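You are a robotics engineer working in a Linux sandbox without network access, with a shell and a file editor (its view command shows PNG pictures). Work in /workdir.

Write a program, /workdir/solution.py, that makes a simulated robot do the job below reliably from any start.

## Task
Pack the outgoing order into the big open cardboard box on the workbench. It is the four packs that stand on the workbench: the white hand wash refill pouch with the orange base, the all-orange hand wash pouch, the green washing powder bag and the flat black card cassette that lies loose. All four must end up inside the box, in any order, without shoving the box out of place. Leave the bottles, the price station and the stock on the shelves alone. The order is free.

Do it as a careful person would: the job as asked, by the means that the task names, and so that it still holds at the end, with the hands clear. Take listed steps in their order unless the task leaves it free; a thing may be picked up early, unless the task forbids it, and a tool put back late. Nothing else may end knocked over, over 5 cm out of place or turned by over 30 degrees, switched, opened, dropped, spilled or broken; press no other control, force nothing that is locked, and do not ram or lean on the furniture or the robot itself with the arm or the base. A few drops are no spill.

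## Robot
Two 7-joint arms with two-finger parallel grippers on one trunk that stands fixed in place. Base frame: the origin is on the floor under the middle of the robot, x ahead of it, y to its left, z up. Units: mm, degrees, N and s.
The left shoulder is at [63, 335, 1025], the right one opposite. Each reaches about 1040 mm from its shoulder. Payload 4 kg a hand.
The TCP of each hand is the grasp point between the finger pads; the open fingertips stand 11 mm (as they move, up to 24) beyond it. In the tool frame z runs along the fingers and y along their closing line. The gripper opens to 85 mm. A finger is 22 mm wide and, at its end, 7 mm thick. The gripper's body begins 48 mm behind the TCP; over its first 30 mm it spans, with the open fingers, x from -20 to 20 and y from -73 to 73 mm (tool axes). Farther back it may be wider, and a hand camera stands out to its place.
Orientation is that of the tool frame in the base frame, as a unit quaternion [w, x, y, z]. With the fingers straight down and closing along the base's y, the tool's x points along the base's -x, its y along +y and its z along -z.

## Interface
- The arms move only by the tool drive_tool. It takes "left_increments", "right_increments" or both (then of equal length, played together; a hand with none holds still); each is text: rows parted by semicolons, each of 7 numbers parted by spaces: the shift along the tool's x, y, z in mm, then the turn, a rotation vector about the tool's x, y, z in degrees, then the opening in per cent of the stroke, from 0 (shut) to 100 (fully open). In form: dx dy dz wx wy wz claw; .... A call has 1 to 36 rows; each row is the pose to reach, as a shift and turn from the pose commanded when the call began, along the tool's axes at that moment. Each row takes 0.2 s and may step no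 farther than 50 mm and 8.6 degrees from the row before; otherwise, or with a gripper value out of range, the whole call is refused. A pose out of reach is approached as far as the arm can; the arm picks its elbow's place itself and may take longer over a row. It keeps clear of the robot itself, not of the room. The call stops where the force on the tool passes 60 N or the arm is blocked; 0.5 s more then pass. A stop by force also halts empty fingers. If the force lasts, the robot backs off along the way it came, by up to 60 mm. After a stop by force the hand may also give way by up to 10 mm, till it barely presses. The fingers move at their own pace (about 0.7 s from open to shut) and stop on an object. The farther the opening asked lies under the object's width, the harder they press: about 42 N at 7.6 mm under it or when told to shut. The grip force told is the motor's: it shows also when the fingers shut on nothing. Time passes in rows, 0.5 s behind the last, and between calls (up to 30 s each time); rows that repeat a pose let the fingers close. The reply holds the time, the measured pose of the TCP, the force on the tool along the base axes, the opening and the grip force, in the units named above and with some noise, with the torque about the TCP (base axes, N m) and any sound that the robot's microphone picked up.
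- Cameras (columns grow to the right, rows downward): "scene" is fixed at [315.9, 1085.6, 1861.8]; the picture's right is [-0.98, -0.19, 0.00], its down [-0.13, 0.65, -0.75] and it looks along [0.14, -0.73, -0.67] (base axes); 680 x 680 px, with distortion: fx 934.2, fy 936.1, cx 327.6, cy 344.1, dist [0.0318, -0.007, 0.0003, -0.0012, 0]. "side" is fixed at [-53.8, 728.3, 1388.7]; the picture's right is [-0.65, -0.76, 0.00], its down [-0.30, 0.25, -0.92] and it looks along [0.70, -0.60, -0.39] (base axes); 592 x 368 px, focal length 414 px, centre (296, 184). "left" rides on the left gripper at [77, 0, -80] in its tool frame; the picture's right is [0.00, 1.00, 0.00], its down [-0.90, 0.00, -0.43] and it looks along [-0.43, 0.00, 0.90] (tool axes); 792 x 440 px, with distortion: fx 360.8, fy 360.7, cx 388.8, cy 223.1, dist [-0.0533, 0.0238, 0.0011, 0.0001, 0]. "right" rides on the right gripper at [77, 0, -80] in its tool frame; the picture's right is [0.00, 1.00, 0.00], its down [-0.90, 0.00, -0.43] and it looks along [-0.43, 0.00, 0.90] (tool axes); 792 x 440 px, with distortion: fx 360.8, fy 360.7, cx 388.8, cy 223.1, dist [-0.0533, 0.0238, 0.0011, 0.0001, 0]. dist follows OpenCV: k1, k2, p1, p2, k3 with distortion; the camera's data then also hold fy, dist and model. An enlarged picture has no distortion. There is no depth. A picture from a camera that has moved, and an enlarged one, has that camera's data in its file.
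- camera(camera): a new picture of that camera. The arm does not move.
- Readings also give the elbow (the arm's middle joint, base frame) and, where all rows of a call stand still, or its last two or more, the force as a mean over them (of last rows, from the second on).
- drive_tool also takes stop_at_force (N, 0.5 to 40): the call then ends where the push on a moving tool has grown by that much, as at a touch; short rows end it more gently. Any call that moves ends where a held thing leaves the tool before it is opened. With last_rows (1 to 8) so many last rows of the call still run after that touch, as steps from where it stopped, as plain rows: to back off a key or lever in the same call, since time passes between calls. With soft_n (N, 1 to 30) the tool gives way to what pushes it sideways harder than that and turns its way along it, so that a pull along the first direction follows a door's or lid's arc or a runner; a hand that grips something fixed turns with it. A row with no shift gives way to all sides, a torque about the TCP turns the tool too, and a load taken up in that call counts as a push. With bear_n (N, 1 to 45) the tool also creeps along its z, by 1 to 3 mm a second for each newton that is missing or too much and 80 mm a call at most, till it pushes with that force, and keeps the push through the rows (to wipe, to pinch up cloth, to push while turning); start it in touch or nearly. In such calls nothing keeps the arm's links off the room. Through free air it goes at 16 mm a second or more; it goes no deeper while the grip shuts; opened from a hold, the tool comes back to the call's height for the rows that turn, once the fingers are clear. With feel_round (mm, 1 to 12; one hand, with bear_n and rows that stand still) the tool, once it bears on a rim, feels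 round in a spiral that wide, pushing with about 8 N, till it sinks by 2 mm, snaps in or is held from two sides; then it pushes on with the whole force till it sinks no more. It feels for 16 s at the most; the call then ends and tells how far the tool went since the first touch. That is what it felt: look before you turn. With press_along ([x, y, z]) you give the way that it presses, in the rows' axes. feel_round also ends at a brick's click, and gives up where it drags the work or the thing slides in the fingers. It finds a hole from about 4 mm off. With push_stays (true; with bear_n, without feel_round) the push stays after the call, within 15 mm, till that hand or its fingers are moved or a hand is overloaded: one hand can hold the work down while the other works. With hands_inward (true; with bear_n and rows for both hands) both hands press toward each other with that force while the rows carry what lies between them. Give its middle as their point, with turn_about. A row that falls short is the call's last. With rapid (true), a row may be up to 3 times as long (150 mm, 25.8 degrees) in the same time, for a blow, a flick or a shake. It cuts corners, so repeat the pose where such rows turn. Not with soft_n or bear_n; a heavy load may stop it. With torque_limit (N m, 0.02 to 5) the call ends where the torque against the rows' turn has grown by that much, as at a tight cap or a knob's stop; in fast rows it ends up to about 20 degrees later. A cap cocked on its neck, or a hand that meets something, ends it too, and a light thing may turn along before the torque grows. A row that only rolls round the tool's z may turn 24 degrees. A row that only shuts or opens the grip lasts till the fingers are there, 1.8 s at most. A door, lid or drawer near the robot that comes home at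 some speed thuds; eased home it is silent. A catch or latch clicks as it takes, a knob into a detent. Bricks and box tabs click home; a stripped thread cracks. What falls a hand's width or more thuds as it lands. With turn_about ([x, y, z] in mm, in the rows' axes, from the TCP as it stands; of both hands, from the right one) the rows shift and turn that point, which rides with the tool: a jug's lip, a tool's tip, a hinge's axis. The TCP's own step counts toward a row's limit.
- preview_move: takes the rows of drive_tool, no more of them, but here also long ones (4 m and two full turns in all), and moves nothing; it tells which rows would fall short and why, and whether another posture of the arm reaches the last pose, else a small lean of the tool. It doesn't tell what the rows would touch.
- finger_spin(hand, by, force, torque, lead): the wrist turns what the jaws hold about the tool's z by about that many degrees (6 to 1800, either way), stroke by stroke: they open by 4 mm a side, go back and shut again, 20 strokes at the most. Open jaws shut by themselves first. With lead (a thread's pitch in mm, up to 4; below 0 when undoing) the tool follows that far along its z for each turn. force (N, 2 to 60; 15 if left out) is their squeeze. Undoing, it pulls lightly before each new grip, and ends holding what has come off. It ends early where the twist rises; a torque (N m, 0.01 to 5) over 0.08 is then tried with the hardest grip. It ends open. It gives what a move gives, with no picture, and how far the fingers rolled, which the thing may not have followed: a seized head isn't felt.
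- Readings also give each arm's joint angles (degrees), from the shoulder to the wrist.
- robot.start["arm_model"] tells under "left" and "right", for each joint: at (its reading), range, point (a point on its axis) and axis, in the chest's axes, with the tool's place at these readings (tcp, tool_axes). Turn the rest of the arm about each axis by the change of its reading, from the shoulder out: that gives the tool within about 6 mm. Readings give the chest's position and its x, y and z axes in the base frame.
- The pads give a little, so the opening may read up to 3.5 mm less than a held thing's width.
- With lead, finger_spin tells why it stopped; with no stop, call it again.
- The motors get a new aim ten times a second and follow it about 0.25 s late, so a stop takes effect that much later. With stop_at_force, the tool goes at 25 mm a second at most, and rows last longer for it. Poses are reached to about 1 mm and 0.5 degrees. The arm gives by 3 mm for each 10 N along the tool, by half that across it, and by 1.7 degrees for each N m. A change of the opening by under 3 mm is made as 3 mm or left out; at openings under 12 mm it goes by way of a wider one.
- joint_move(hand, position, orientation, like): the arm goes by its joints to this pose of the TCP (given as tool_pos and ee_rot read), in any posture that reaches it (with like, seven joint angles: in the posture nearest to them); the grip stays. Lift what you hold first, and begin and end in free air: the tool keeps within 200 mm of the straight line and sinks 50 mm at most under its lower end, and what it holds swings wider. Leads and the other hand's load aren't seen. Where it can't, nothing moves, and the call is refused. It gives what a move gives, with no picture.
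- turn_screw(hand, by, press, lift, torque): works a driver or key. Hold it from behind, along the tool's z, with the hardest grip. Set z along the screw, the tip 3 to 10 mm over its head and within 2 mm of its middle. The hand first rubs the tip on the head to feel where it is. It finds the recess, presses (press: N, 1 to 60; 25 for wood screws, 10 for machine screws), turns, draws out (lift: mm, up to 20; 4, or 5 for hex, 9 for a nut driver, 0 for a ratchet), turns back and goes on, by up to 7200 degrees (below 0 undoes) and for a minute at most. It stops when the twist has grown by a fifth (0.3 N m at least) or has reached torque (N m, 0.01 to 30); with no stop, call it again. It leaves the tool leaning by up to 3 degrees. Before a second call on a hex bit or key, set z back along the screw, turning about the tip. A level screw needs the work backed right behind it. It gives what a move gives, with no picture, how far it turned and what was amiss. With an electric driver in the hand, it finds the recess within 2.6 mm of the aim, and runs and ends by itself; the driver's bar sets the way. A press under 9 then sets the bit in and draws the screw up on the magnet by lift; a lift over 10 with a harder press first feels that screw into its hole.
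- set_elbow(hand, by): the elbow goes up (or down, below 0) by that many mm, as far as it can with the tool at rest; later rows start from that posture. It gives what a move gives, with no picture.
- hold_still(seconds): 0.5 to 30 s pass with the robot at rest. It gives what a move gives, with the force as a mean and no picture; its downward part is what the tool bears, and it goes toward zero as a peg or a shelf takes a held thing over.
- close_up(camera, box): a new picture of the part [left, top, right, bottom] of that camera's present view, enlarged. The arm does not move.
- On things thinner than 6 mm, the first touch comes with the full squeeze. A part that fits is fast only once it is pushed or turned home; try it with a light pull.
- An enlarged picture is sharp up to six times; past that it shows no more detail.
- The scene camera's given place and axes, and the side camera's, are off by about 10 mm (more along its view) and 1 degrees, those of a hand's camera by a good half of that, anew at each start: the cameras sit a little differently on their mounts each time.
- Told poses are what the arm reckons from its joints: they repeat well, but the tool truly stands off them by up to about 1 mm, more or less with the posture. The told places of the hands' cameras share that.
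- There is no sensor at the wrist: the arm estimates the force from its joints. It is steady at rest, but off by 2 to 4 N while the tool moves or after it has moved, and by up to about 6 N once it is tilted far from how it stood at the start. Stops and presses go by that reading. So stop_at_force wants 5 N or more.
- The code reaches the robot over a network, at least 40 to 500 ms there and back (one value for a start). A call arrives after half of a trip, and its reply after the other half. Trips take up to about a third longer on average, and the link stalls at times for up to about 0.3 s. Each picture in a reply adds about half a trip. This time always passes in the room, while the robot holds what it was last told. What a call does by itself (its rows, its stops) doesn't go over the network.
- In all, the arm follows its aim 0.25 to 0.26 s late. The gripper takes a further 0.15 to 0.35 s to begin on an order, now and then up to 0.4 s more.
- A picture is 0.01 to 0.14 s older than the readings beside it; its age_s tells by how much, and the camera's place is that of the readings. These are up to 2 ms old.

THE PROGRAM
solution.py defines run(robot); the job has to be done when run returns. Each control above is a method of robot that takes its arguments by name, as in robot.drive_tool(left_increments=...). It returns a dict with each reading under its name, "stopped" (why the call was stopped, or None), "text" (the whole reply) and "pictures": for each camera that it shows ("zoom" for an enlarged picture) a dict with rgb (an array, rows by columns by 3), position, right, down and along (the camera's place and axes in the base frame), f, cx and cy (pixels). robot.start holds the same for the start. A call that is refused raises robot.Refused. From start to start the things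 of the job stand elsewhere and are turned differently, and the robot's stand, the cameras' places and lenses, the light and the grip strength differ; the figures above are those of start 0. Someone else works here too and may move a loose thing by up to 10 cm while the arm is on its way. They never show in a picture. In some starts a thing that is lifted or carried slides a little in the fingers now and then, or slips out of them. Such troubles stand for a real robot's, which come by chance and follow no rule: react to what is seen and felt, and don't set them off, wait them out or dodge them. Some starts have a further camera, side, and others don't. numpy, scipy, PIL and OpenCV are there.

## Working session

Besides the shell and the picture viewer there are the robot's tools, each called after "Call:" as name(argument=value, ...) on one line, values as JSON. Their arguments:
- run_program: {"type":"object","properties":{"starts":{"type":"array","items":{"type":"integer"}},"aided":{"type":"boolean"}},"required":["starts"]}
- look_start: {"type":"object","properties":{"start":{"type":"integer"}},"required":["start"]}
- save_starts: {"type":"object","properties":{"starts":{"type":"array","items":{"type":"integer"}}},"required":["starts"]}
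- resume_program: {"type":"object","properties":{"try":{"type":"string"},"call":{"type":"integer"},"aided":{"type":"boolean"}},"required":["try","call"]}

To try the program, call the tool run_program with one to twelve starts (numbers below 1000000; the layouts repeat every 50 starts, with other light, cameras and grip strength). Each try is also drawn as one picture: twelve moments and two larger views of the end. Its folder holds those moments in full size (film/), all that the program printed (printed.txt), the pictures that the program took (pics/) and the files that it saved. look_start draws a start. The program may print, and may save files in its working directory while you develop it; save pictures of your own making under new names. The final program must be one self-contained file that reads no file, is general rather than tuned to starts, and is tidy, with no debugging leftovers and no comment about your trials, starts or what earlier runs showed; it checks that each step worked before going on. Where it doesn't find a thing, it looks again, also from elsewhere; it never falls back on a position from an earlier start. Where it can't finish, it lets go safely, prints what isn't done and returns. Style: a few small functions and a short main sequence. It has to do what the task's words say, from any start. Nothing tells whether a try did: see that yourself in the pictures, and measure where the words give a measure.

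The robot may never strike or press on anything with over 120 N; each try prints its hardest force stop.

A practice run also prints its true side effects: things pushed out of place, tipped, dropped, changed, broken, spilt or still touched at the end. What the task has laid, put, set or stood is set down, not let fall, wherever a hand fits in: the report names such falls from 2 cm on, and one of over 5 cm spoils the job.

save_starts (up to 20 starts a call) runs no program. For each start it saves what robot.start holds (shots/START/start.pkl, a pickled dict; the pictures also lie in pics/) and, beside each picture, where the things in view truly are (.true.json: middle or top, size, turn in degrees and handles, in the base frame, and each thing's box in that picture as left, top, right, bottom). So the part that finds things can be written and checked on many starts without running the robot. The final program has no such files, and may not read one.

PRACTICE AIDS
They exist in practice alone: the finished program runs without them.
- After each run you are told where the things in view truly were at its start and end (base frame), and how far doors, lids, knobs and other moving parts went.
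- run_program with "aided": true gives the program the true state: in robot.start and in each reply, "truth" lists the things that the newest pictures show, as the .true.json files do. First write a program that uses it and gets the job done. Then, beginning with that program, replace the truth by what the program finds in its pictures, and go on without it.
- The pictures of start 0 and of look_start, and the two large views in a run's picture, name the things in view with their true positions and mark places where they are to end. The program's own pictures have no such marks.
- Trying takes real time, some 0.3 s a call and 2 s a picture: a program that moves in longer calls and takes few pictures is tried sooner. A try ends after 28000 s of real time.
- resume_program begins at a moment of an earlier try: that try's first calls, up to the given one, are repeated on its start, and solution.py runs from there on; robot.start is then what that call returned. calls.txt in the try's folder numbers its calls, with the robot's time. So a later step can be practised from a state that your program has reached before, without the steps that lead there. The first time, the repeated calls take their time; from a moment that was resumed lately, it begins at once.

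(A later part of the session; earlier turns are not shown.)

View /workdir/dev/out/scene_a.png

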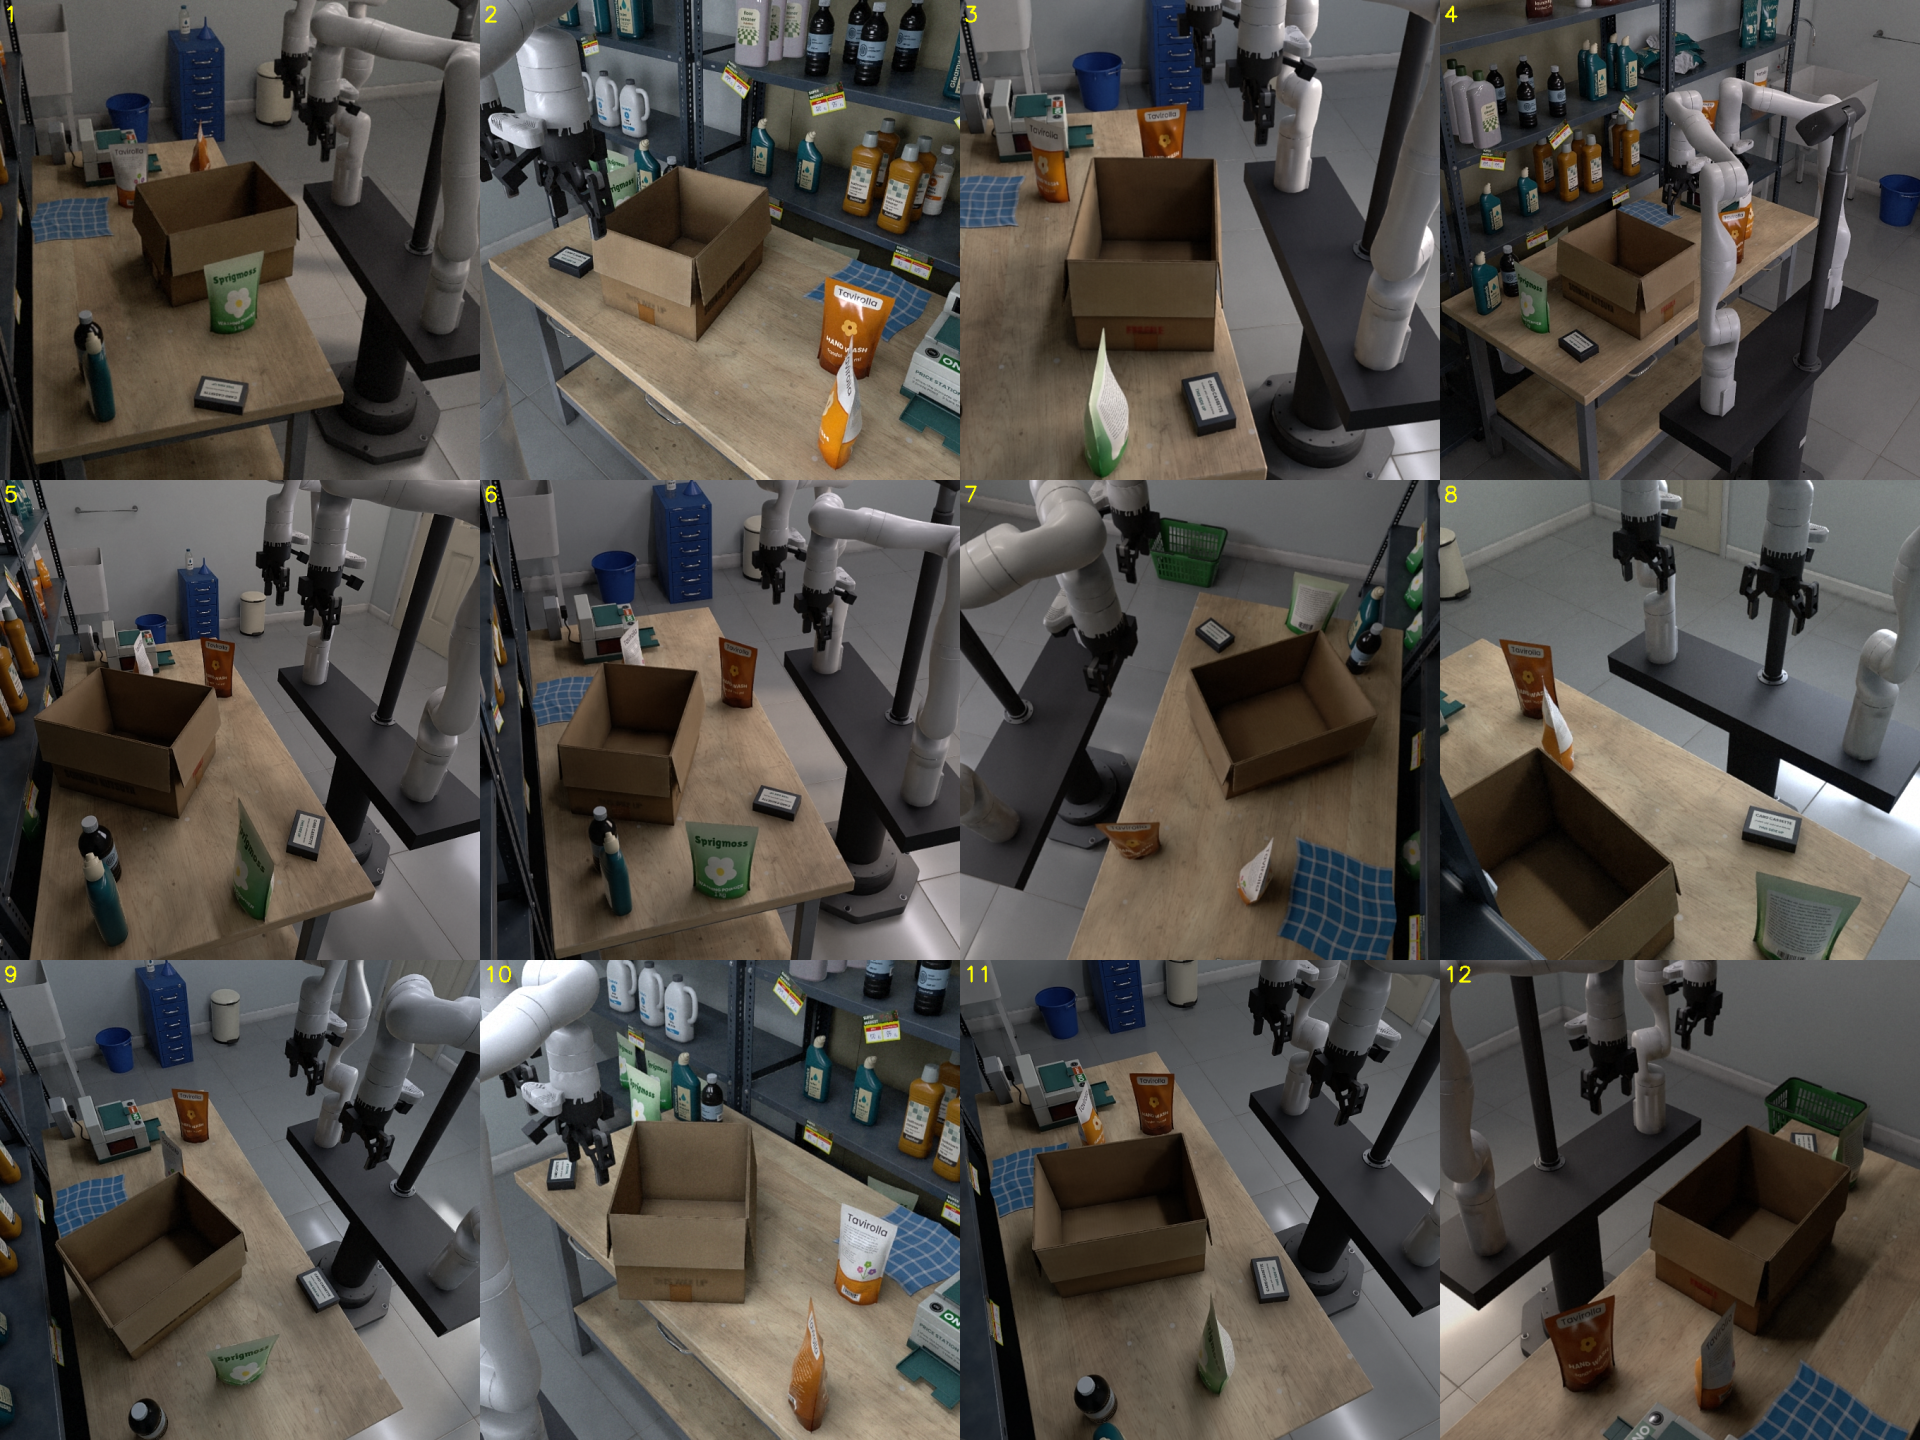

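View /workdir/dev/out/hand_a.png

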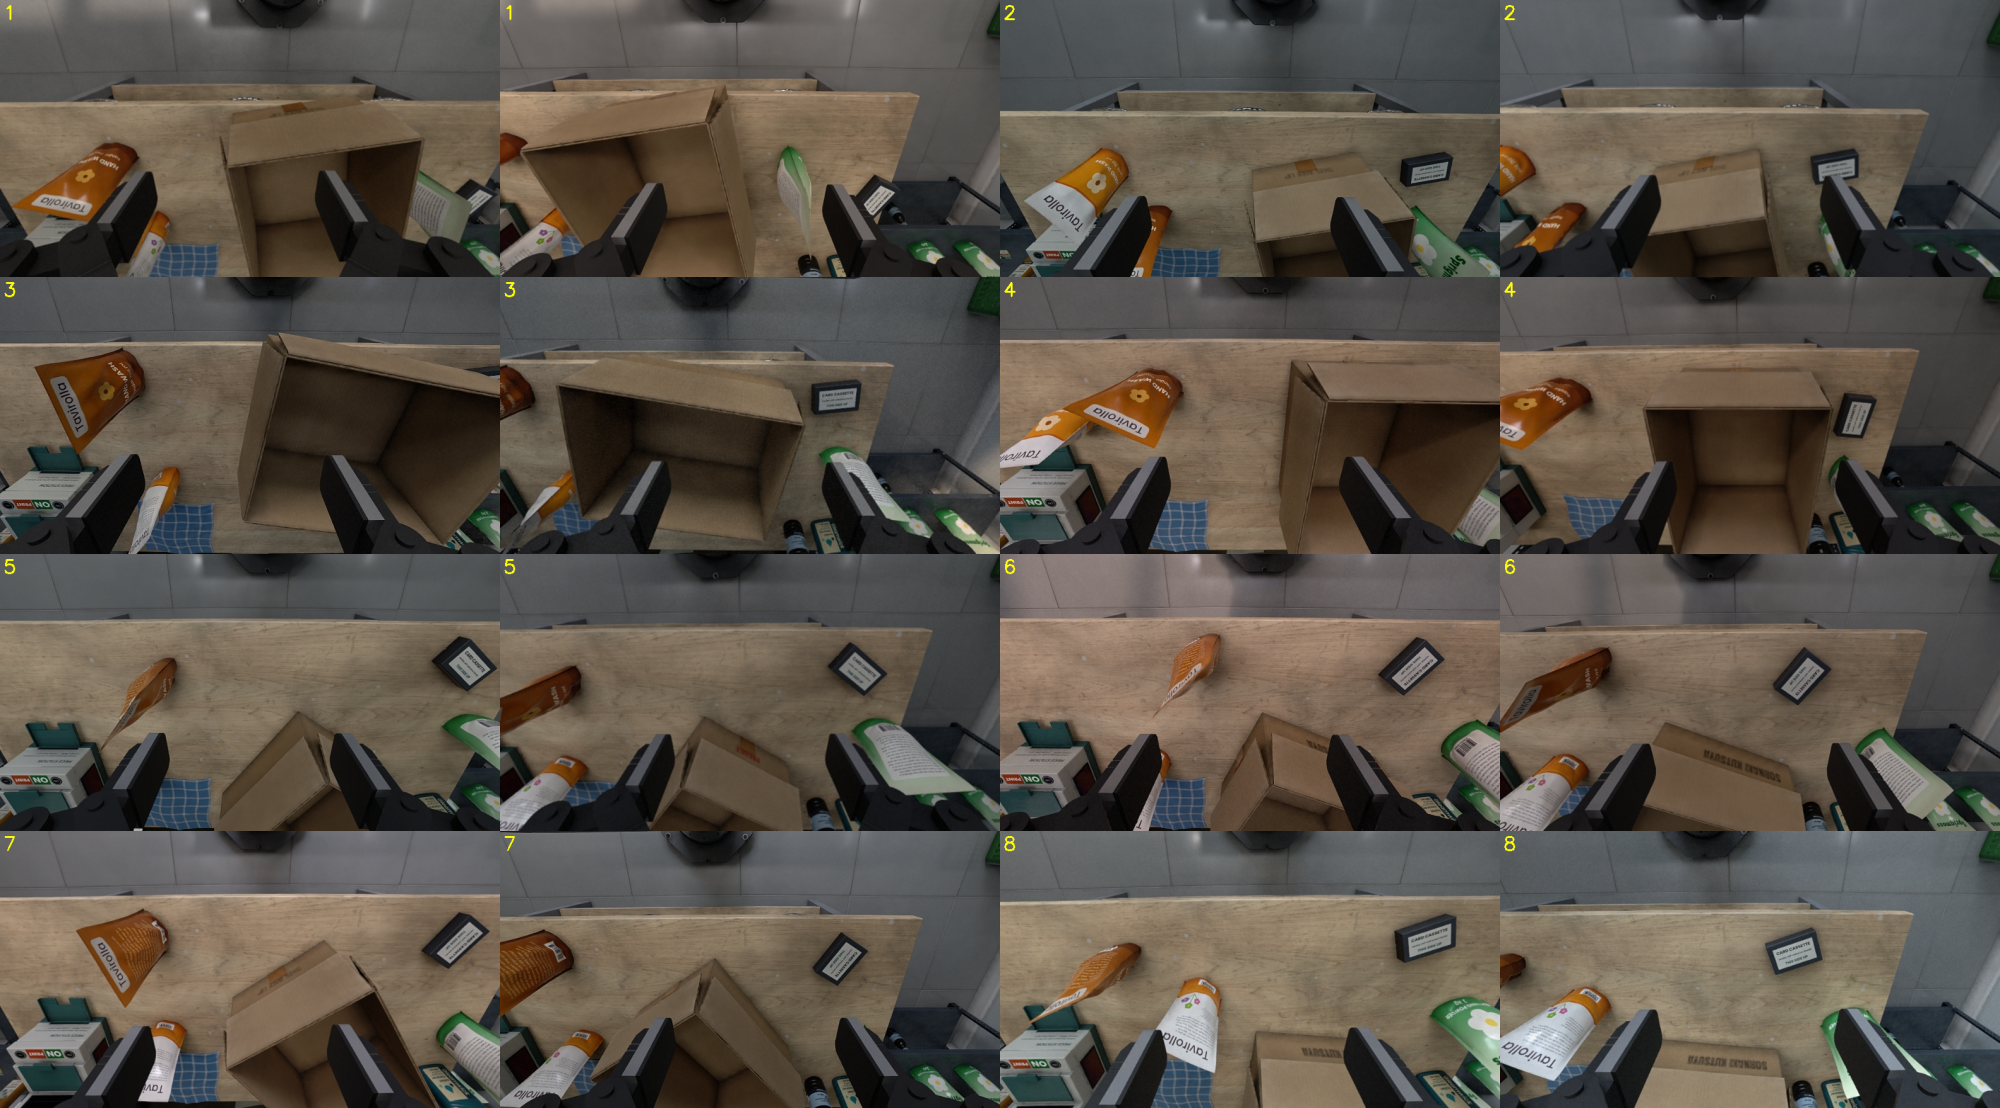

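View /workdir/dev/out/scene_b.png

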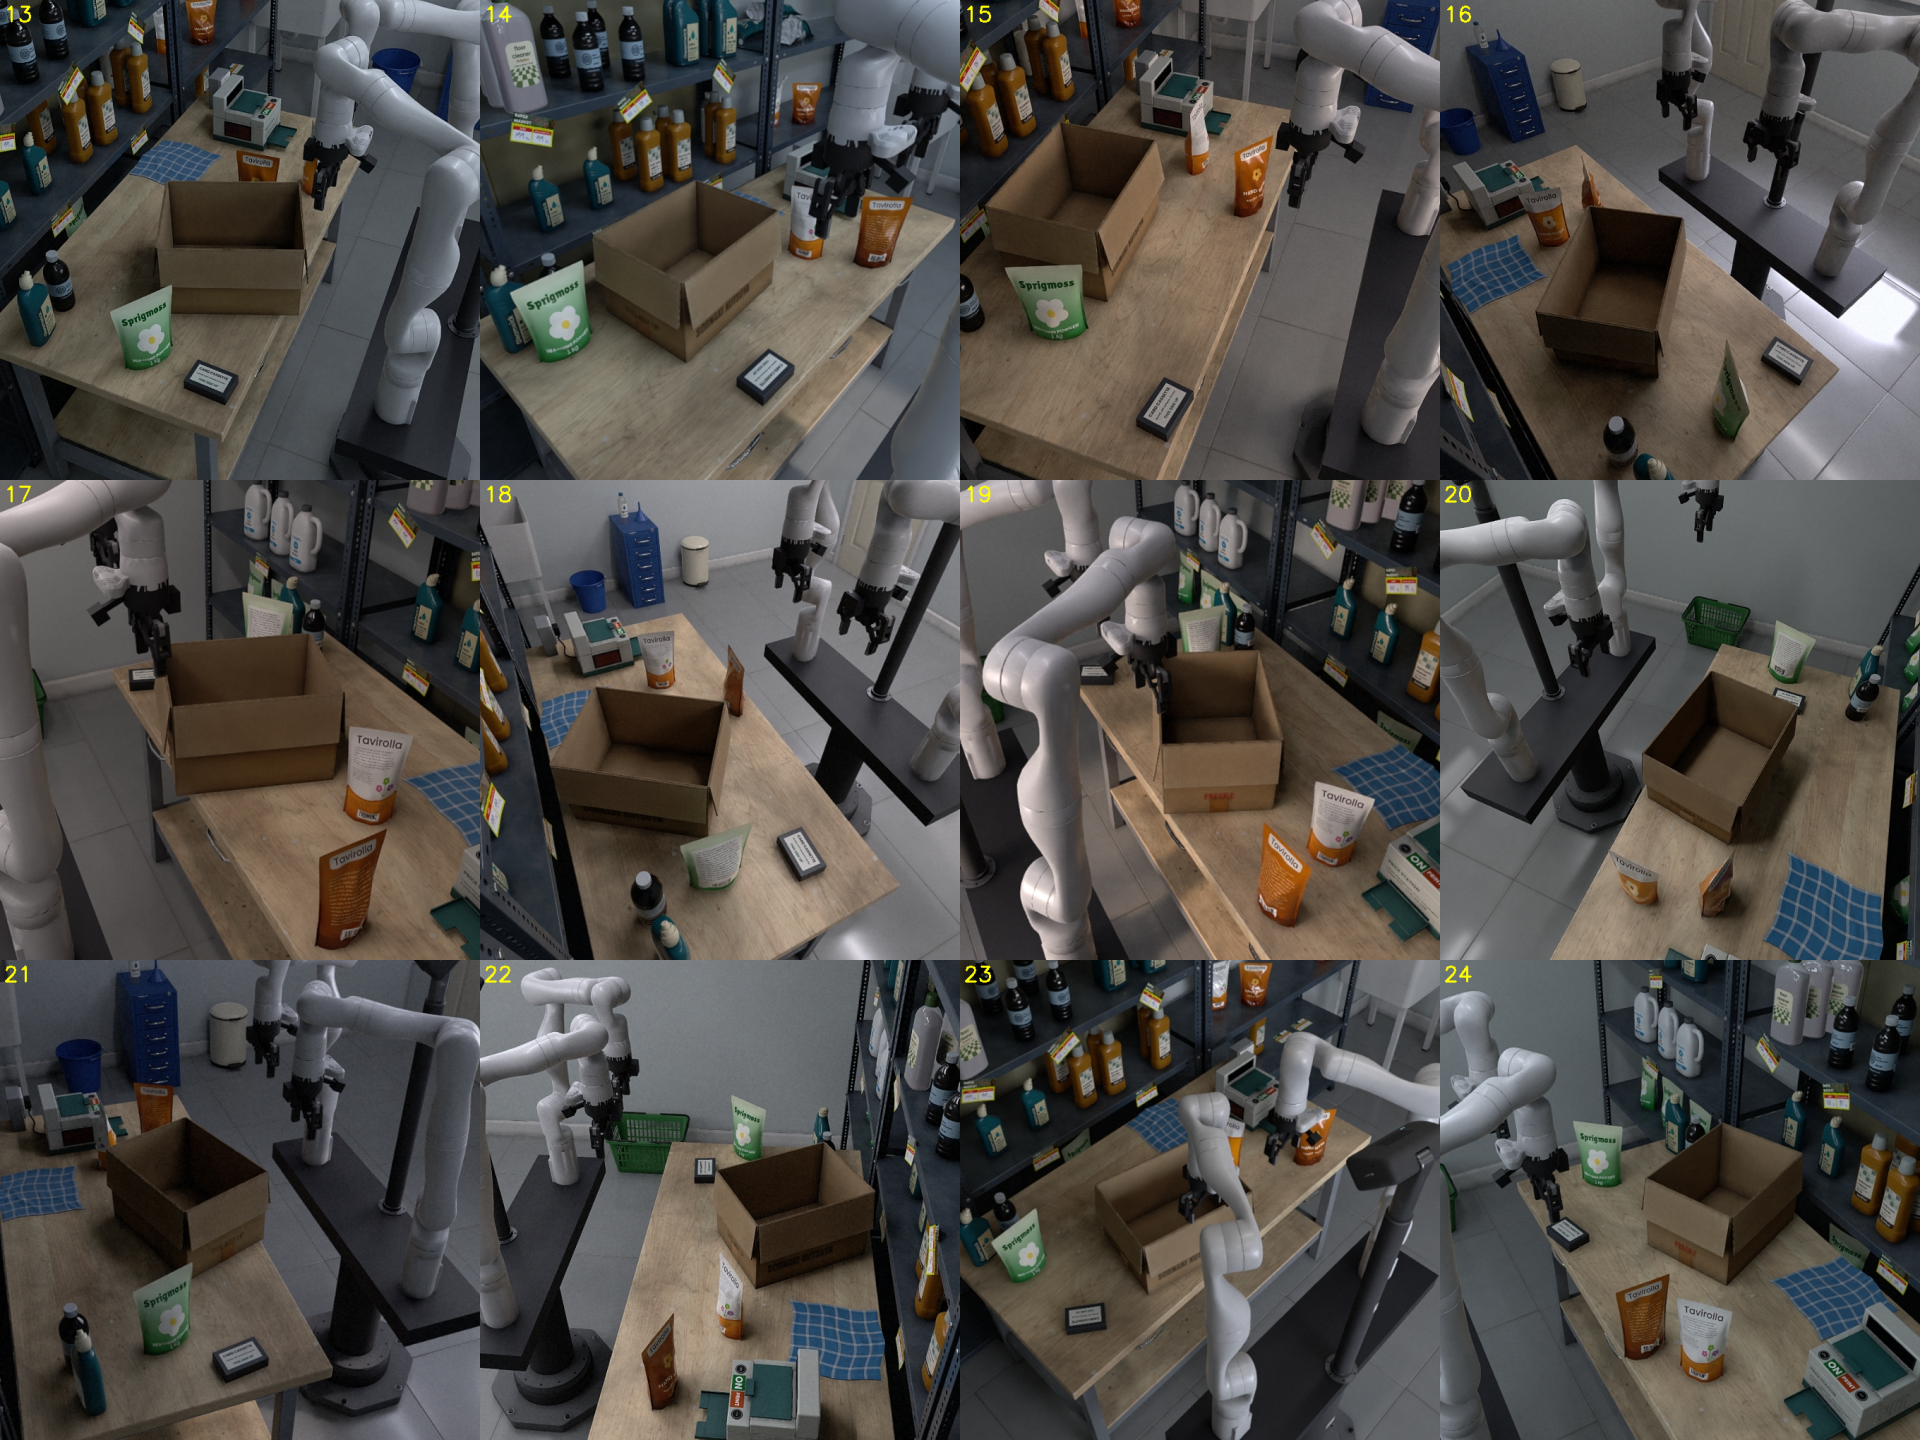

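View /workdir/dev/out/scene_c.png

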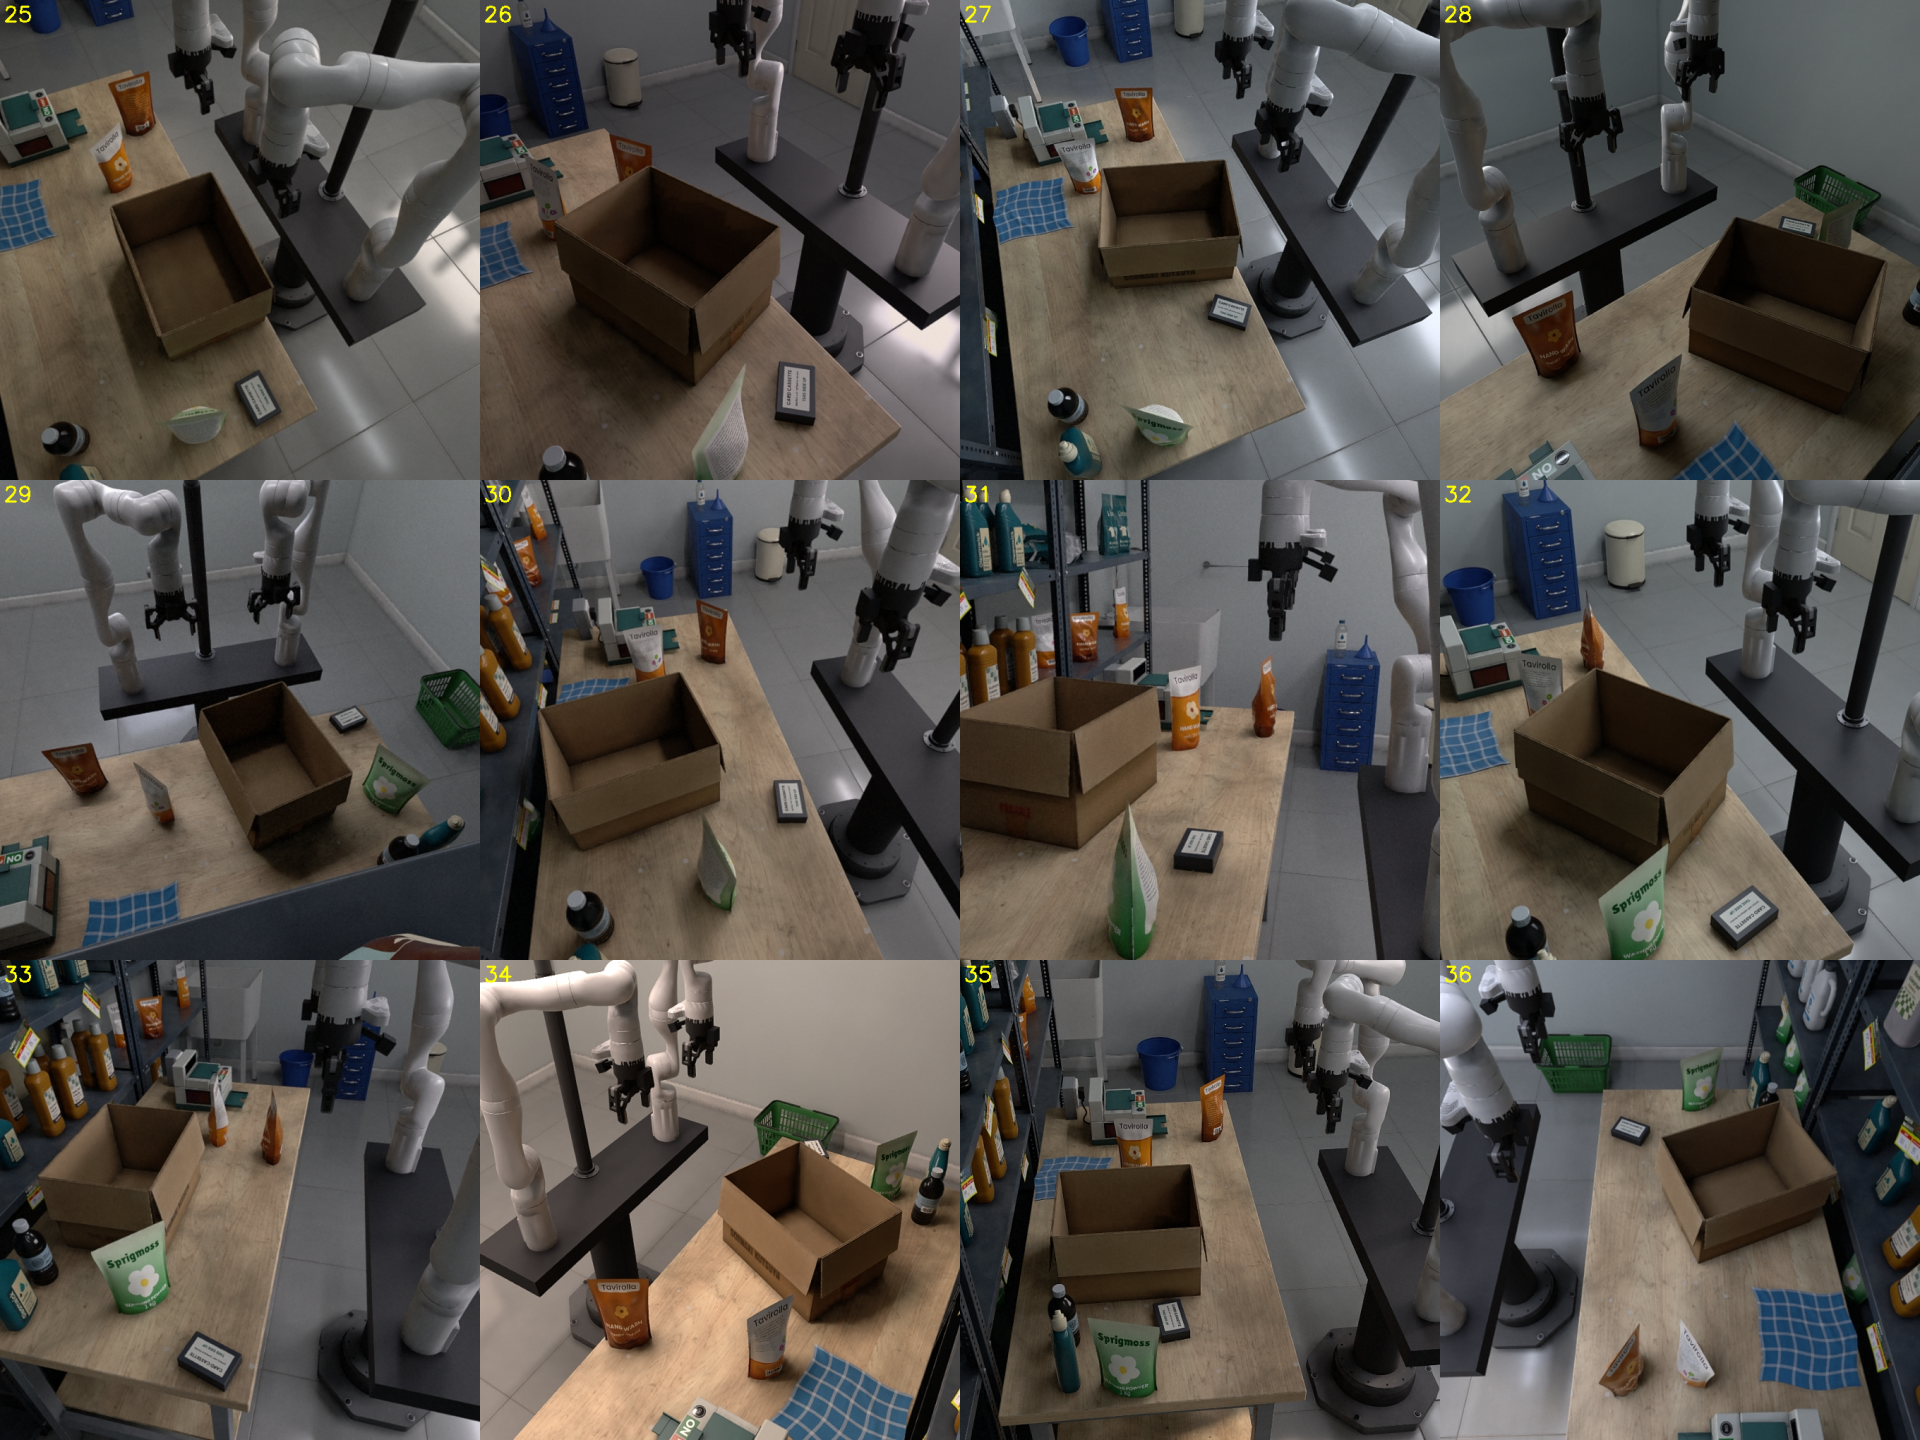

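```bash
cd /workdir/dev; cat > lib0.py <<'E'
import numpy as np, cv2, pickle, time
from scipy.spatial.transform import Rotation as Rot, Slerp
np.set_printoptions(precision=1, suppress=True, linewidth=160)
def tool_rot(az, tilt=0, lean=0):
    """camera on the far side (az), fingers tilted toward az by tilt; lean about the tool x"""
    base = Rot.from_matrix(np.array([[1,0,0],[0,-1,0],[0,0,-1.]]))
    return Rot.from_euler('z',az,degrees=True)*Rot.from_euler('x',lean,degrees=True)*Rot.from_euler('y',-tilt,degrees=True)*base
class Arm:
    def __init__(s, robot, hand):
        s.robot, s.hand, s.r = robot, hand, robot.start
        s.claw=100
        s.p,s.R=s.pose()
    def pose(s):
        q=s.r[s.hand+'_ee_rot']
        return np.array(s.r[s.hand+'_tool_pos'],float), Rot.from_quat([q[1],q[2],q[3],q[0]])
    def show(s,tag=''):
        r,h=s.r,s.hand; p,R=s.pose()
        print(f"{tag:10s} t={r['time_s']:.1f} {h} p={p} err={p-s.p} rerr={np.degrees((R*s.R.inv()).as_rotvec())} F={np.array(r[h+'_force'])} T={r[h+'_wrist_torque']} w={r[h+'_width']} gf={r[h+'_gripper_force']} q={np.array(r[h+'_joint angles'])} stop={r['stopped']} pics={list(r.get('pictures',{}))}")
    def go(s,p=None,R=None,claw=None,step=35,turn=6,hold=0,tag='',**kw):
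        p=s.p if p is None else np.array(p,float); R=s.R if R is None else R
        if claw is not None: s.claw=claw
        rv=(s.R.inv()*R).as_rotvec()
        n=int(max(1,np.ceil(np.linalg.norm(p-s.p)/step),np.ceil(np.degrees(np.linalg.norm(rv))/turn)))
        poses=[(s.p+(p-s.p)*k/n, s.R*Rot.from_rotvec(rv*k/n)) for k in range(1,n+1)]
        poses+=poses[-1:]*hold
        for i in range(0,len(poses),36):
            part=poses[i:i+36]
            rows=';'.join(' '.join(f'{v:.2f}' for v in [*s.R.inv().apply(a-s.p),*np.degrees((s.R.inv()*b).as_rotvec()),s.claw]) for a,b in part)
            s.r=s.robot.drive_tool(**{s.hand+'_increments':rows},**kw)
            s.p,s.R=part[-1]
            if s.r['stopped']:
                s.show(tag); print(s.r['text']); s.p,s.R=s.pose(); return False
        s.show(tag); return True
    def jm(s,p,R,like=None,tag='jm'):
        q=R.as_quat()
        kw={} if like is None else {'like':list(like)}
        try:
            s.r=s.robot.joint_move(hand=s.hand,position=[float(v) for v in p],orientation=[q[3],q[0],q[1],q[2]],**kw)
        except s.robot.Refused as e:
            print('refused',e); return False
        s.p,s.R=np.array(p,float),R; s.show(tag); s.p,s.R=s.pose(); return True
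def truth(r):
    t=r.get('truth')
    if isinstance(t,dict): t=t.get('things',t)
    return {x['name']:x for x in t} if t else {}
E
cat > e1.py <<'E'
def run(robot):
    print({k:v for k,v in robot.start.items() if k=='truth'})
    T=truth(robot.start)
    A=Arm(robot,'right')
    A.go(A.p+[0,-150,0]); print(A.r['text']); print(A.r.keys())
    o=T['sandal hand wash pouch']; c=np.array(o['centre']); yaw=o['yaw']
    az=(yaw+90)%180-90
    print('az',az)
    r=robot.preview_move(right_increments='0 0 0 0 0 170 100'); print(r['text'])
    r=robot.preview_move(right_increments='0 0 0 0 0 -170 100;-600 0 0 0 0 -170 100'); print(r['text'])
    A.go(R=tool_rot(90,0),tag='turn')
    R=tool_rot(az,30)
    top=np.array([c[0],c[1],985])
    A.go(top-R.apply([0,0,120]),R,tag='pre')
    robot.camera(camera='right')
    r=robot.camera(camera='scene'); print(r['text']); print(r.get('truth'))
    A.go(top+[0,0,-20],tag='at',step=20)
    robot.camera(camera='right')
    robot.close_up(camera='scene',box=[300,0,560,260])
    for c in (60,40,30,20,10,0):
        A.go(claw=c,hold=4,tag=f'claw{c}')
    robot.camera(camera='right')
    robot.close_up(camera='scene',box=[300,0,560,260])
    A.go(A.p+[0,0,40],step=10,hold=3,tag='lift')
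    robot.camera(camera='right')
    r=robot.close_up(camera='scene',box=[300,0,560,260]); print(r.get('truth'))
    A.go(R=tool_rot(az,55),hold=3,tag='tilt')
    r=robot.camera(camera='right'); print(r.get('truth'))
    r=robot.close_up(camera='scene',box=[300,0,560,260]); print(r.get('truth'))
    A.go(R=tool_rot(az,30,25),hold=3,tag='lean')
    r=robot.camera(camera='right'); print(r.get('truth'))
    r=robot.close_up(camera='scene',box=[300,0,560,260]); print(r.get('truth'))
    A.go(R=tool_rot(az,30),hold=3,tag='back')
    r=robot.camera(camera='right'); print(r.get('truth'))
    A.go(A.p+[0,0,-50],step=5,tag='down',stop_at_force=6)
    A.go(hold=3,tag='still')
    A.go(claw=60,hold=4,tag='open')
    A.go(A.p-A.R.apply([0,0,100]),tag='away')
    r=robot.camera(camera='right'); print(r.get('truth'))
E
cat lib0.py e1.py > ../solution.py
```

```text
(no output)
```

Call:
run_program(starts=[0], aided=true)

```text
start 0: the program ran to its end; ended at 50 s after 34 calls; force stops 0; side effects: none; picture: runs/003_start0/film.png
truly, at the start (base frame, mm): card cassette middle [554.0, 319.0, 775.0], turned -165.0 degrees; open cardboard box middle [716.0, 21.0, 880.0], turned 78.0 degrees; sandal hand wash pouch middle [514.0, -434.0, 872.0], turned -136.0 degrees; washing powder bag middle [611.0, 484.0, 870.0], turned 58.0 degrees; hand wash refill pouch middle [768.0, -329.0, 872.0], turned -101.0 degrees
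truly, at the end (base frame, mm): card cassette middle [554.0, 319.0, 775.0], turned -165.0 degrees; open cardboard box middle [716.0, 21.0, 880.0], turned 78.0 degrees; sandal hand wash pouch middle [523.0, -427.0, 871.0]; washing powder bag middle [611.0, 484.0, 870.0], turned 58.0 degrees; hand wash refill pouch middle [768.0, -329.0, 872.0], turned -101.0 degrees; price station power key middle [802.0, -560.0, 886.0], slid to -0.0 (shut 0.0, open 2.0); price station print key middle [802.0, -680.0, 886.0], slid to -0.0 (shut 0.0, open 2.0)
truly, parts that move: price station power key slides from 0 (shut) to 2 (open) mm: -0 at the start, -0 to -0 on the way, -0 at the end; price station print key slides from 0 (shut) to 2 (open) mm: -0 at the start, -0 to -0 on the way, -0 at the end; right workbench drawer slides from 0 (shut) to 475 (open) mm: 0 at the start, 0 to 0 on the way, 0 at the end; price station lid turns from 0 (shut) to 92 (open) degrees: -0 at the start, -0 to -0 on the way, -0 at the end
, -0.8, 77.4, 0.0, 100.1, 149.0]
left_elbow: [78.0, 325.8, 1445.0]
right_tool_pos: [514.5, -434.7, 977.6]
right_ee_rot: [-0.097, 0.895, 0.363, 0.24]
right_force: [-0.8, 0.2, -4.2]
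right_wrist_torque: [0.02, -0.3, 0.14]
right_width: 1.6
right_gripper_force: 26.3
right_joint angles: [-9.2, 21.1, 30.5, 104.9, -47.2, 61.6, 107.0]
right_elbow: [211.0, -361.2, 1415.9]
right joints allow a turn about the tool's z of: [300.0, -70.0]
chest position: [0.0, 0.1, 1024.9]
chest axes: [[1.0, 0.0, -0.0001], [0.0, 1.0, 0.0], [0.0001, 0.0, 1.0]]
stopped in row 8 (right hand): the force on the tool changed by as much as was asked; the commanded pose now lies on the row's line, as far along as the tool got
still      t=45.2 right p=[ 514.  -434.8  977.2] err=[-0.5 -0.1 -0.4] rerr=[0. 0. 0.] F=[ 0.   0.4 -6.1] T=[0.04, -0.26, 0.17] w=1.6 gf=26.1 q=[ -9.2  21.1  30.5 105.1 -47.2  61.5 107.1] stop=None pics=[]
open       t=47.8 right p=[ 513.8 -434.3  976.4] err=[-0.7  0.4 -1.2] rerr=[-0.  -0.2 -0. ] F=[ 0.7 -1.9 -0.5] T=[0.13, 0.01, 0.19] w=50.8 gf=0.2 q=[ -9.2  21.   30.4 105.3 -47.3  61.2 107.3] stop=None pics=[]
away       t=49.9 right p=[ 478.  -468.2 1061.9] err=[-0.6  1.3 -2.3] rerr=[-0.  -0.2 -0. ] F=[-0.1 -1.6 -1.9] T=[0.2, -0.24, 0.23] w=50.8 gf=0.1 q=[-12.9  14.1  33.1  97.2 -39.4  74.5 101.5] stop=None pics=[]
[{'name': 'card cassette', 'centre': [554.0, 319.0, 775.0], 'size': [114.0, 74.0, 30.0], 'yaw': -165.0, 'tilt': 0, 'foot_top_z': [760.0, 790.0]}, {'name': 'open cardboard box', 'centre': [716.0, 21.0, 880.0], 'size': [408.0, 317.0, 240.0], 'yaw': 78.0, 'tilt': 0, 'foot_top_z': [760.0, 1000.0]}, {'name': 'sandal hand wash pouch', 'centre': [523.0, -427.0, 871.0], 'corners': [[573.0, -382.0, 983.0], [511.0, -386.0, 808.0], [475.0, -473.0, 983.0], [549.0, -452.0, 807.0]], 'top_z': 984.0}, {'name': 'washing powder bag', 'centre': [611.0, 484.0, 870.0], 'size': [160.0, 78.0, 220.0], 'yaw': 58.0, 'tilt': 0, 'foot_top_z': [760.0, 980.0]}, {'name': 'hand wash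 refill pouch', 'centre': [768.0, -329.0, 872.0], 'size': [125.0, 72.0, 225.0], 'yaw': -101.0, 'tilt': 0, 'foot_top_z': [760.0, 985.0]}, {'name': 'price station power key', 'centre': [802.0, -560.0, 886.0], 'handles': [[802.0, -560.0, 887.0]], 'moves': 'slides', 'axis': [0.0, 0.0, -1.0], 'now': -0.0, 'shut_open': [0.0, 2.0]}, {'name': 'price station print key', 'centre': [802.0, -680.0, 886.0], 'handles': [[802.0, -680.0, 887.0]], 'moves': 'slides', 'axis': [0.0, 0.0, -1.0], 'now': -0.0, 'shut_open': [0.0, 2.0]}]
```

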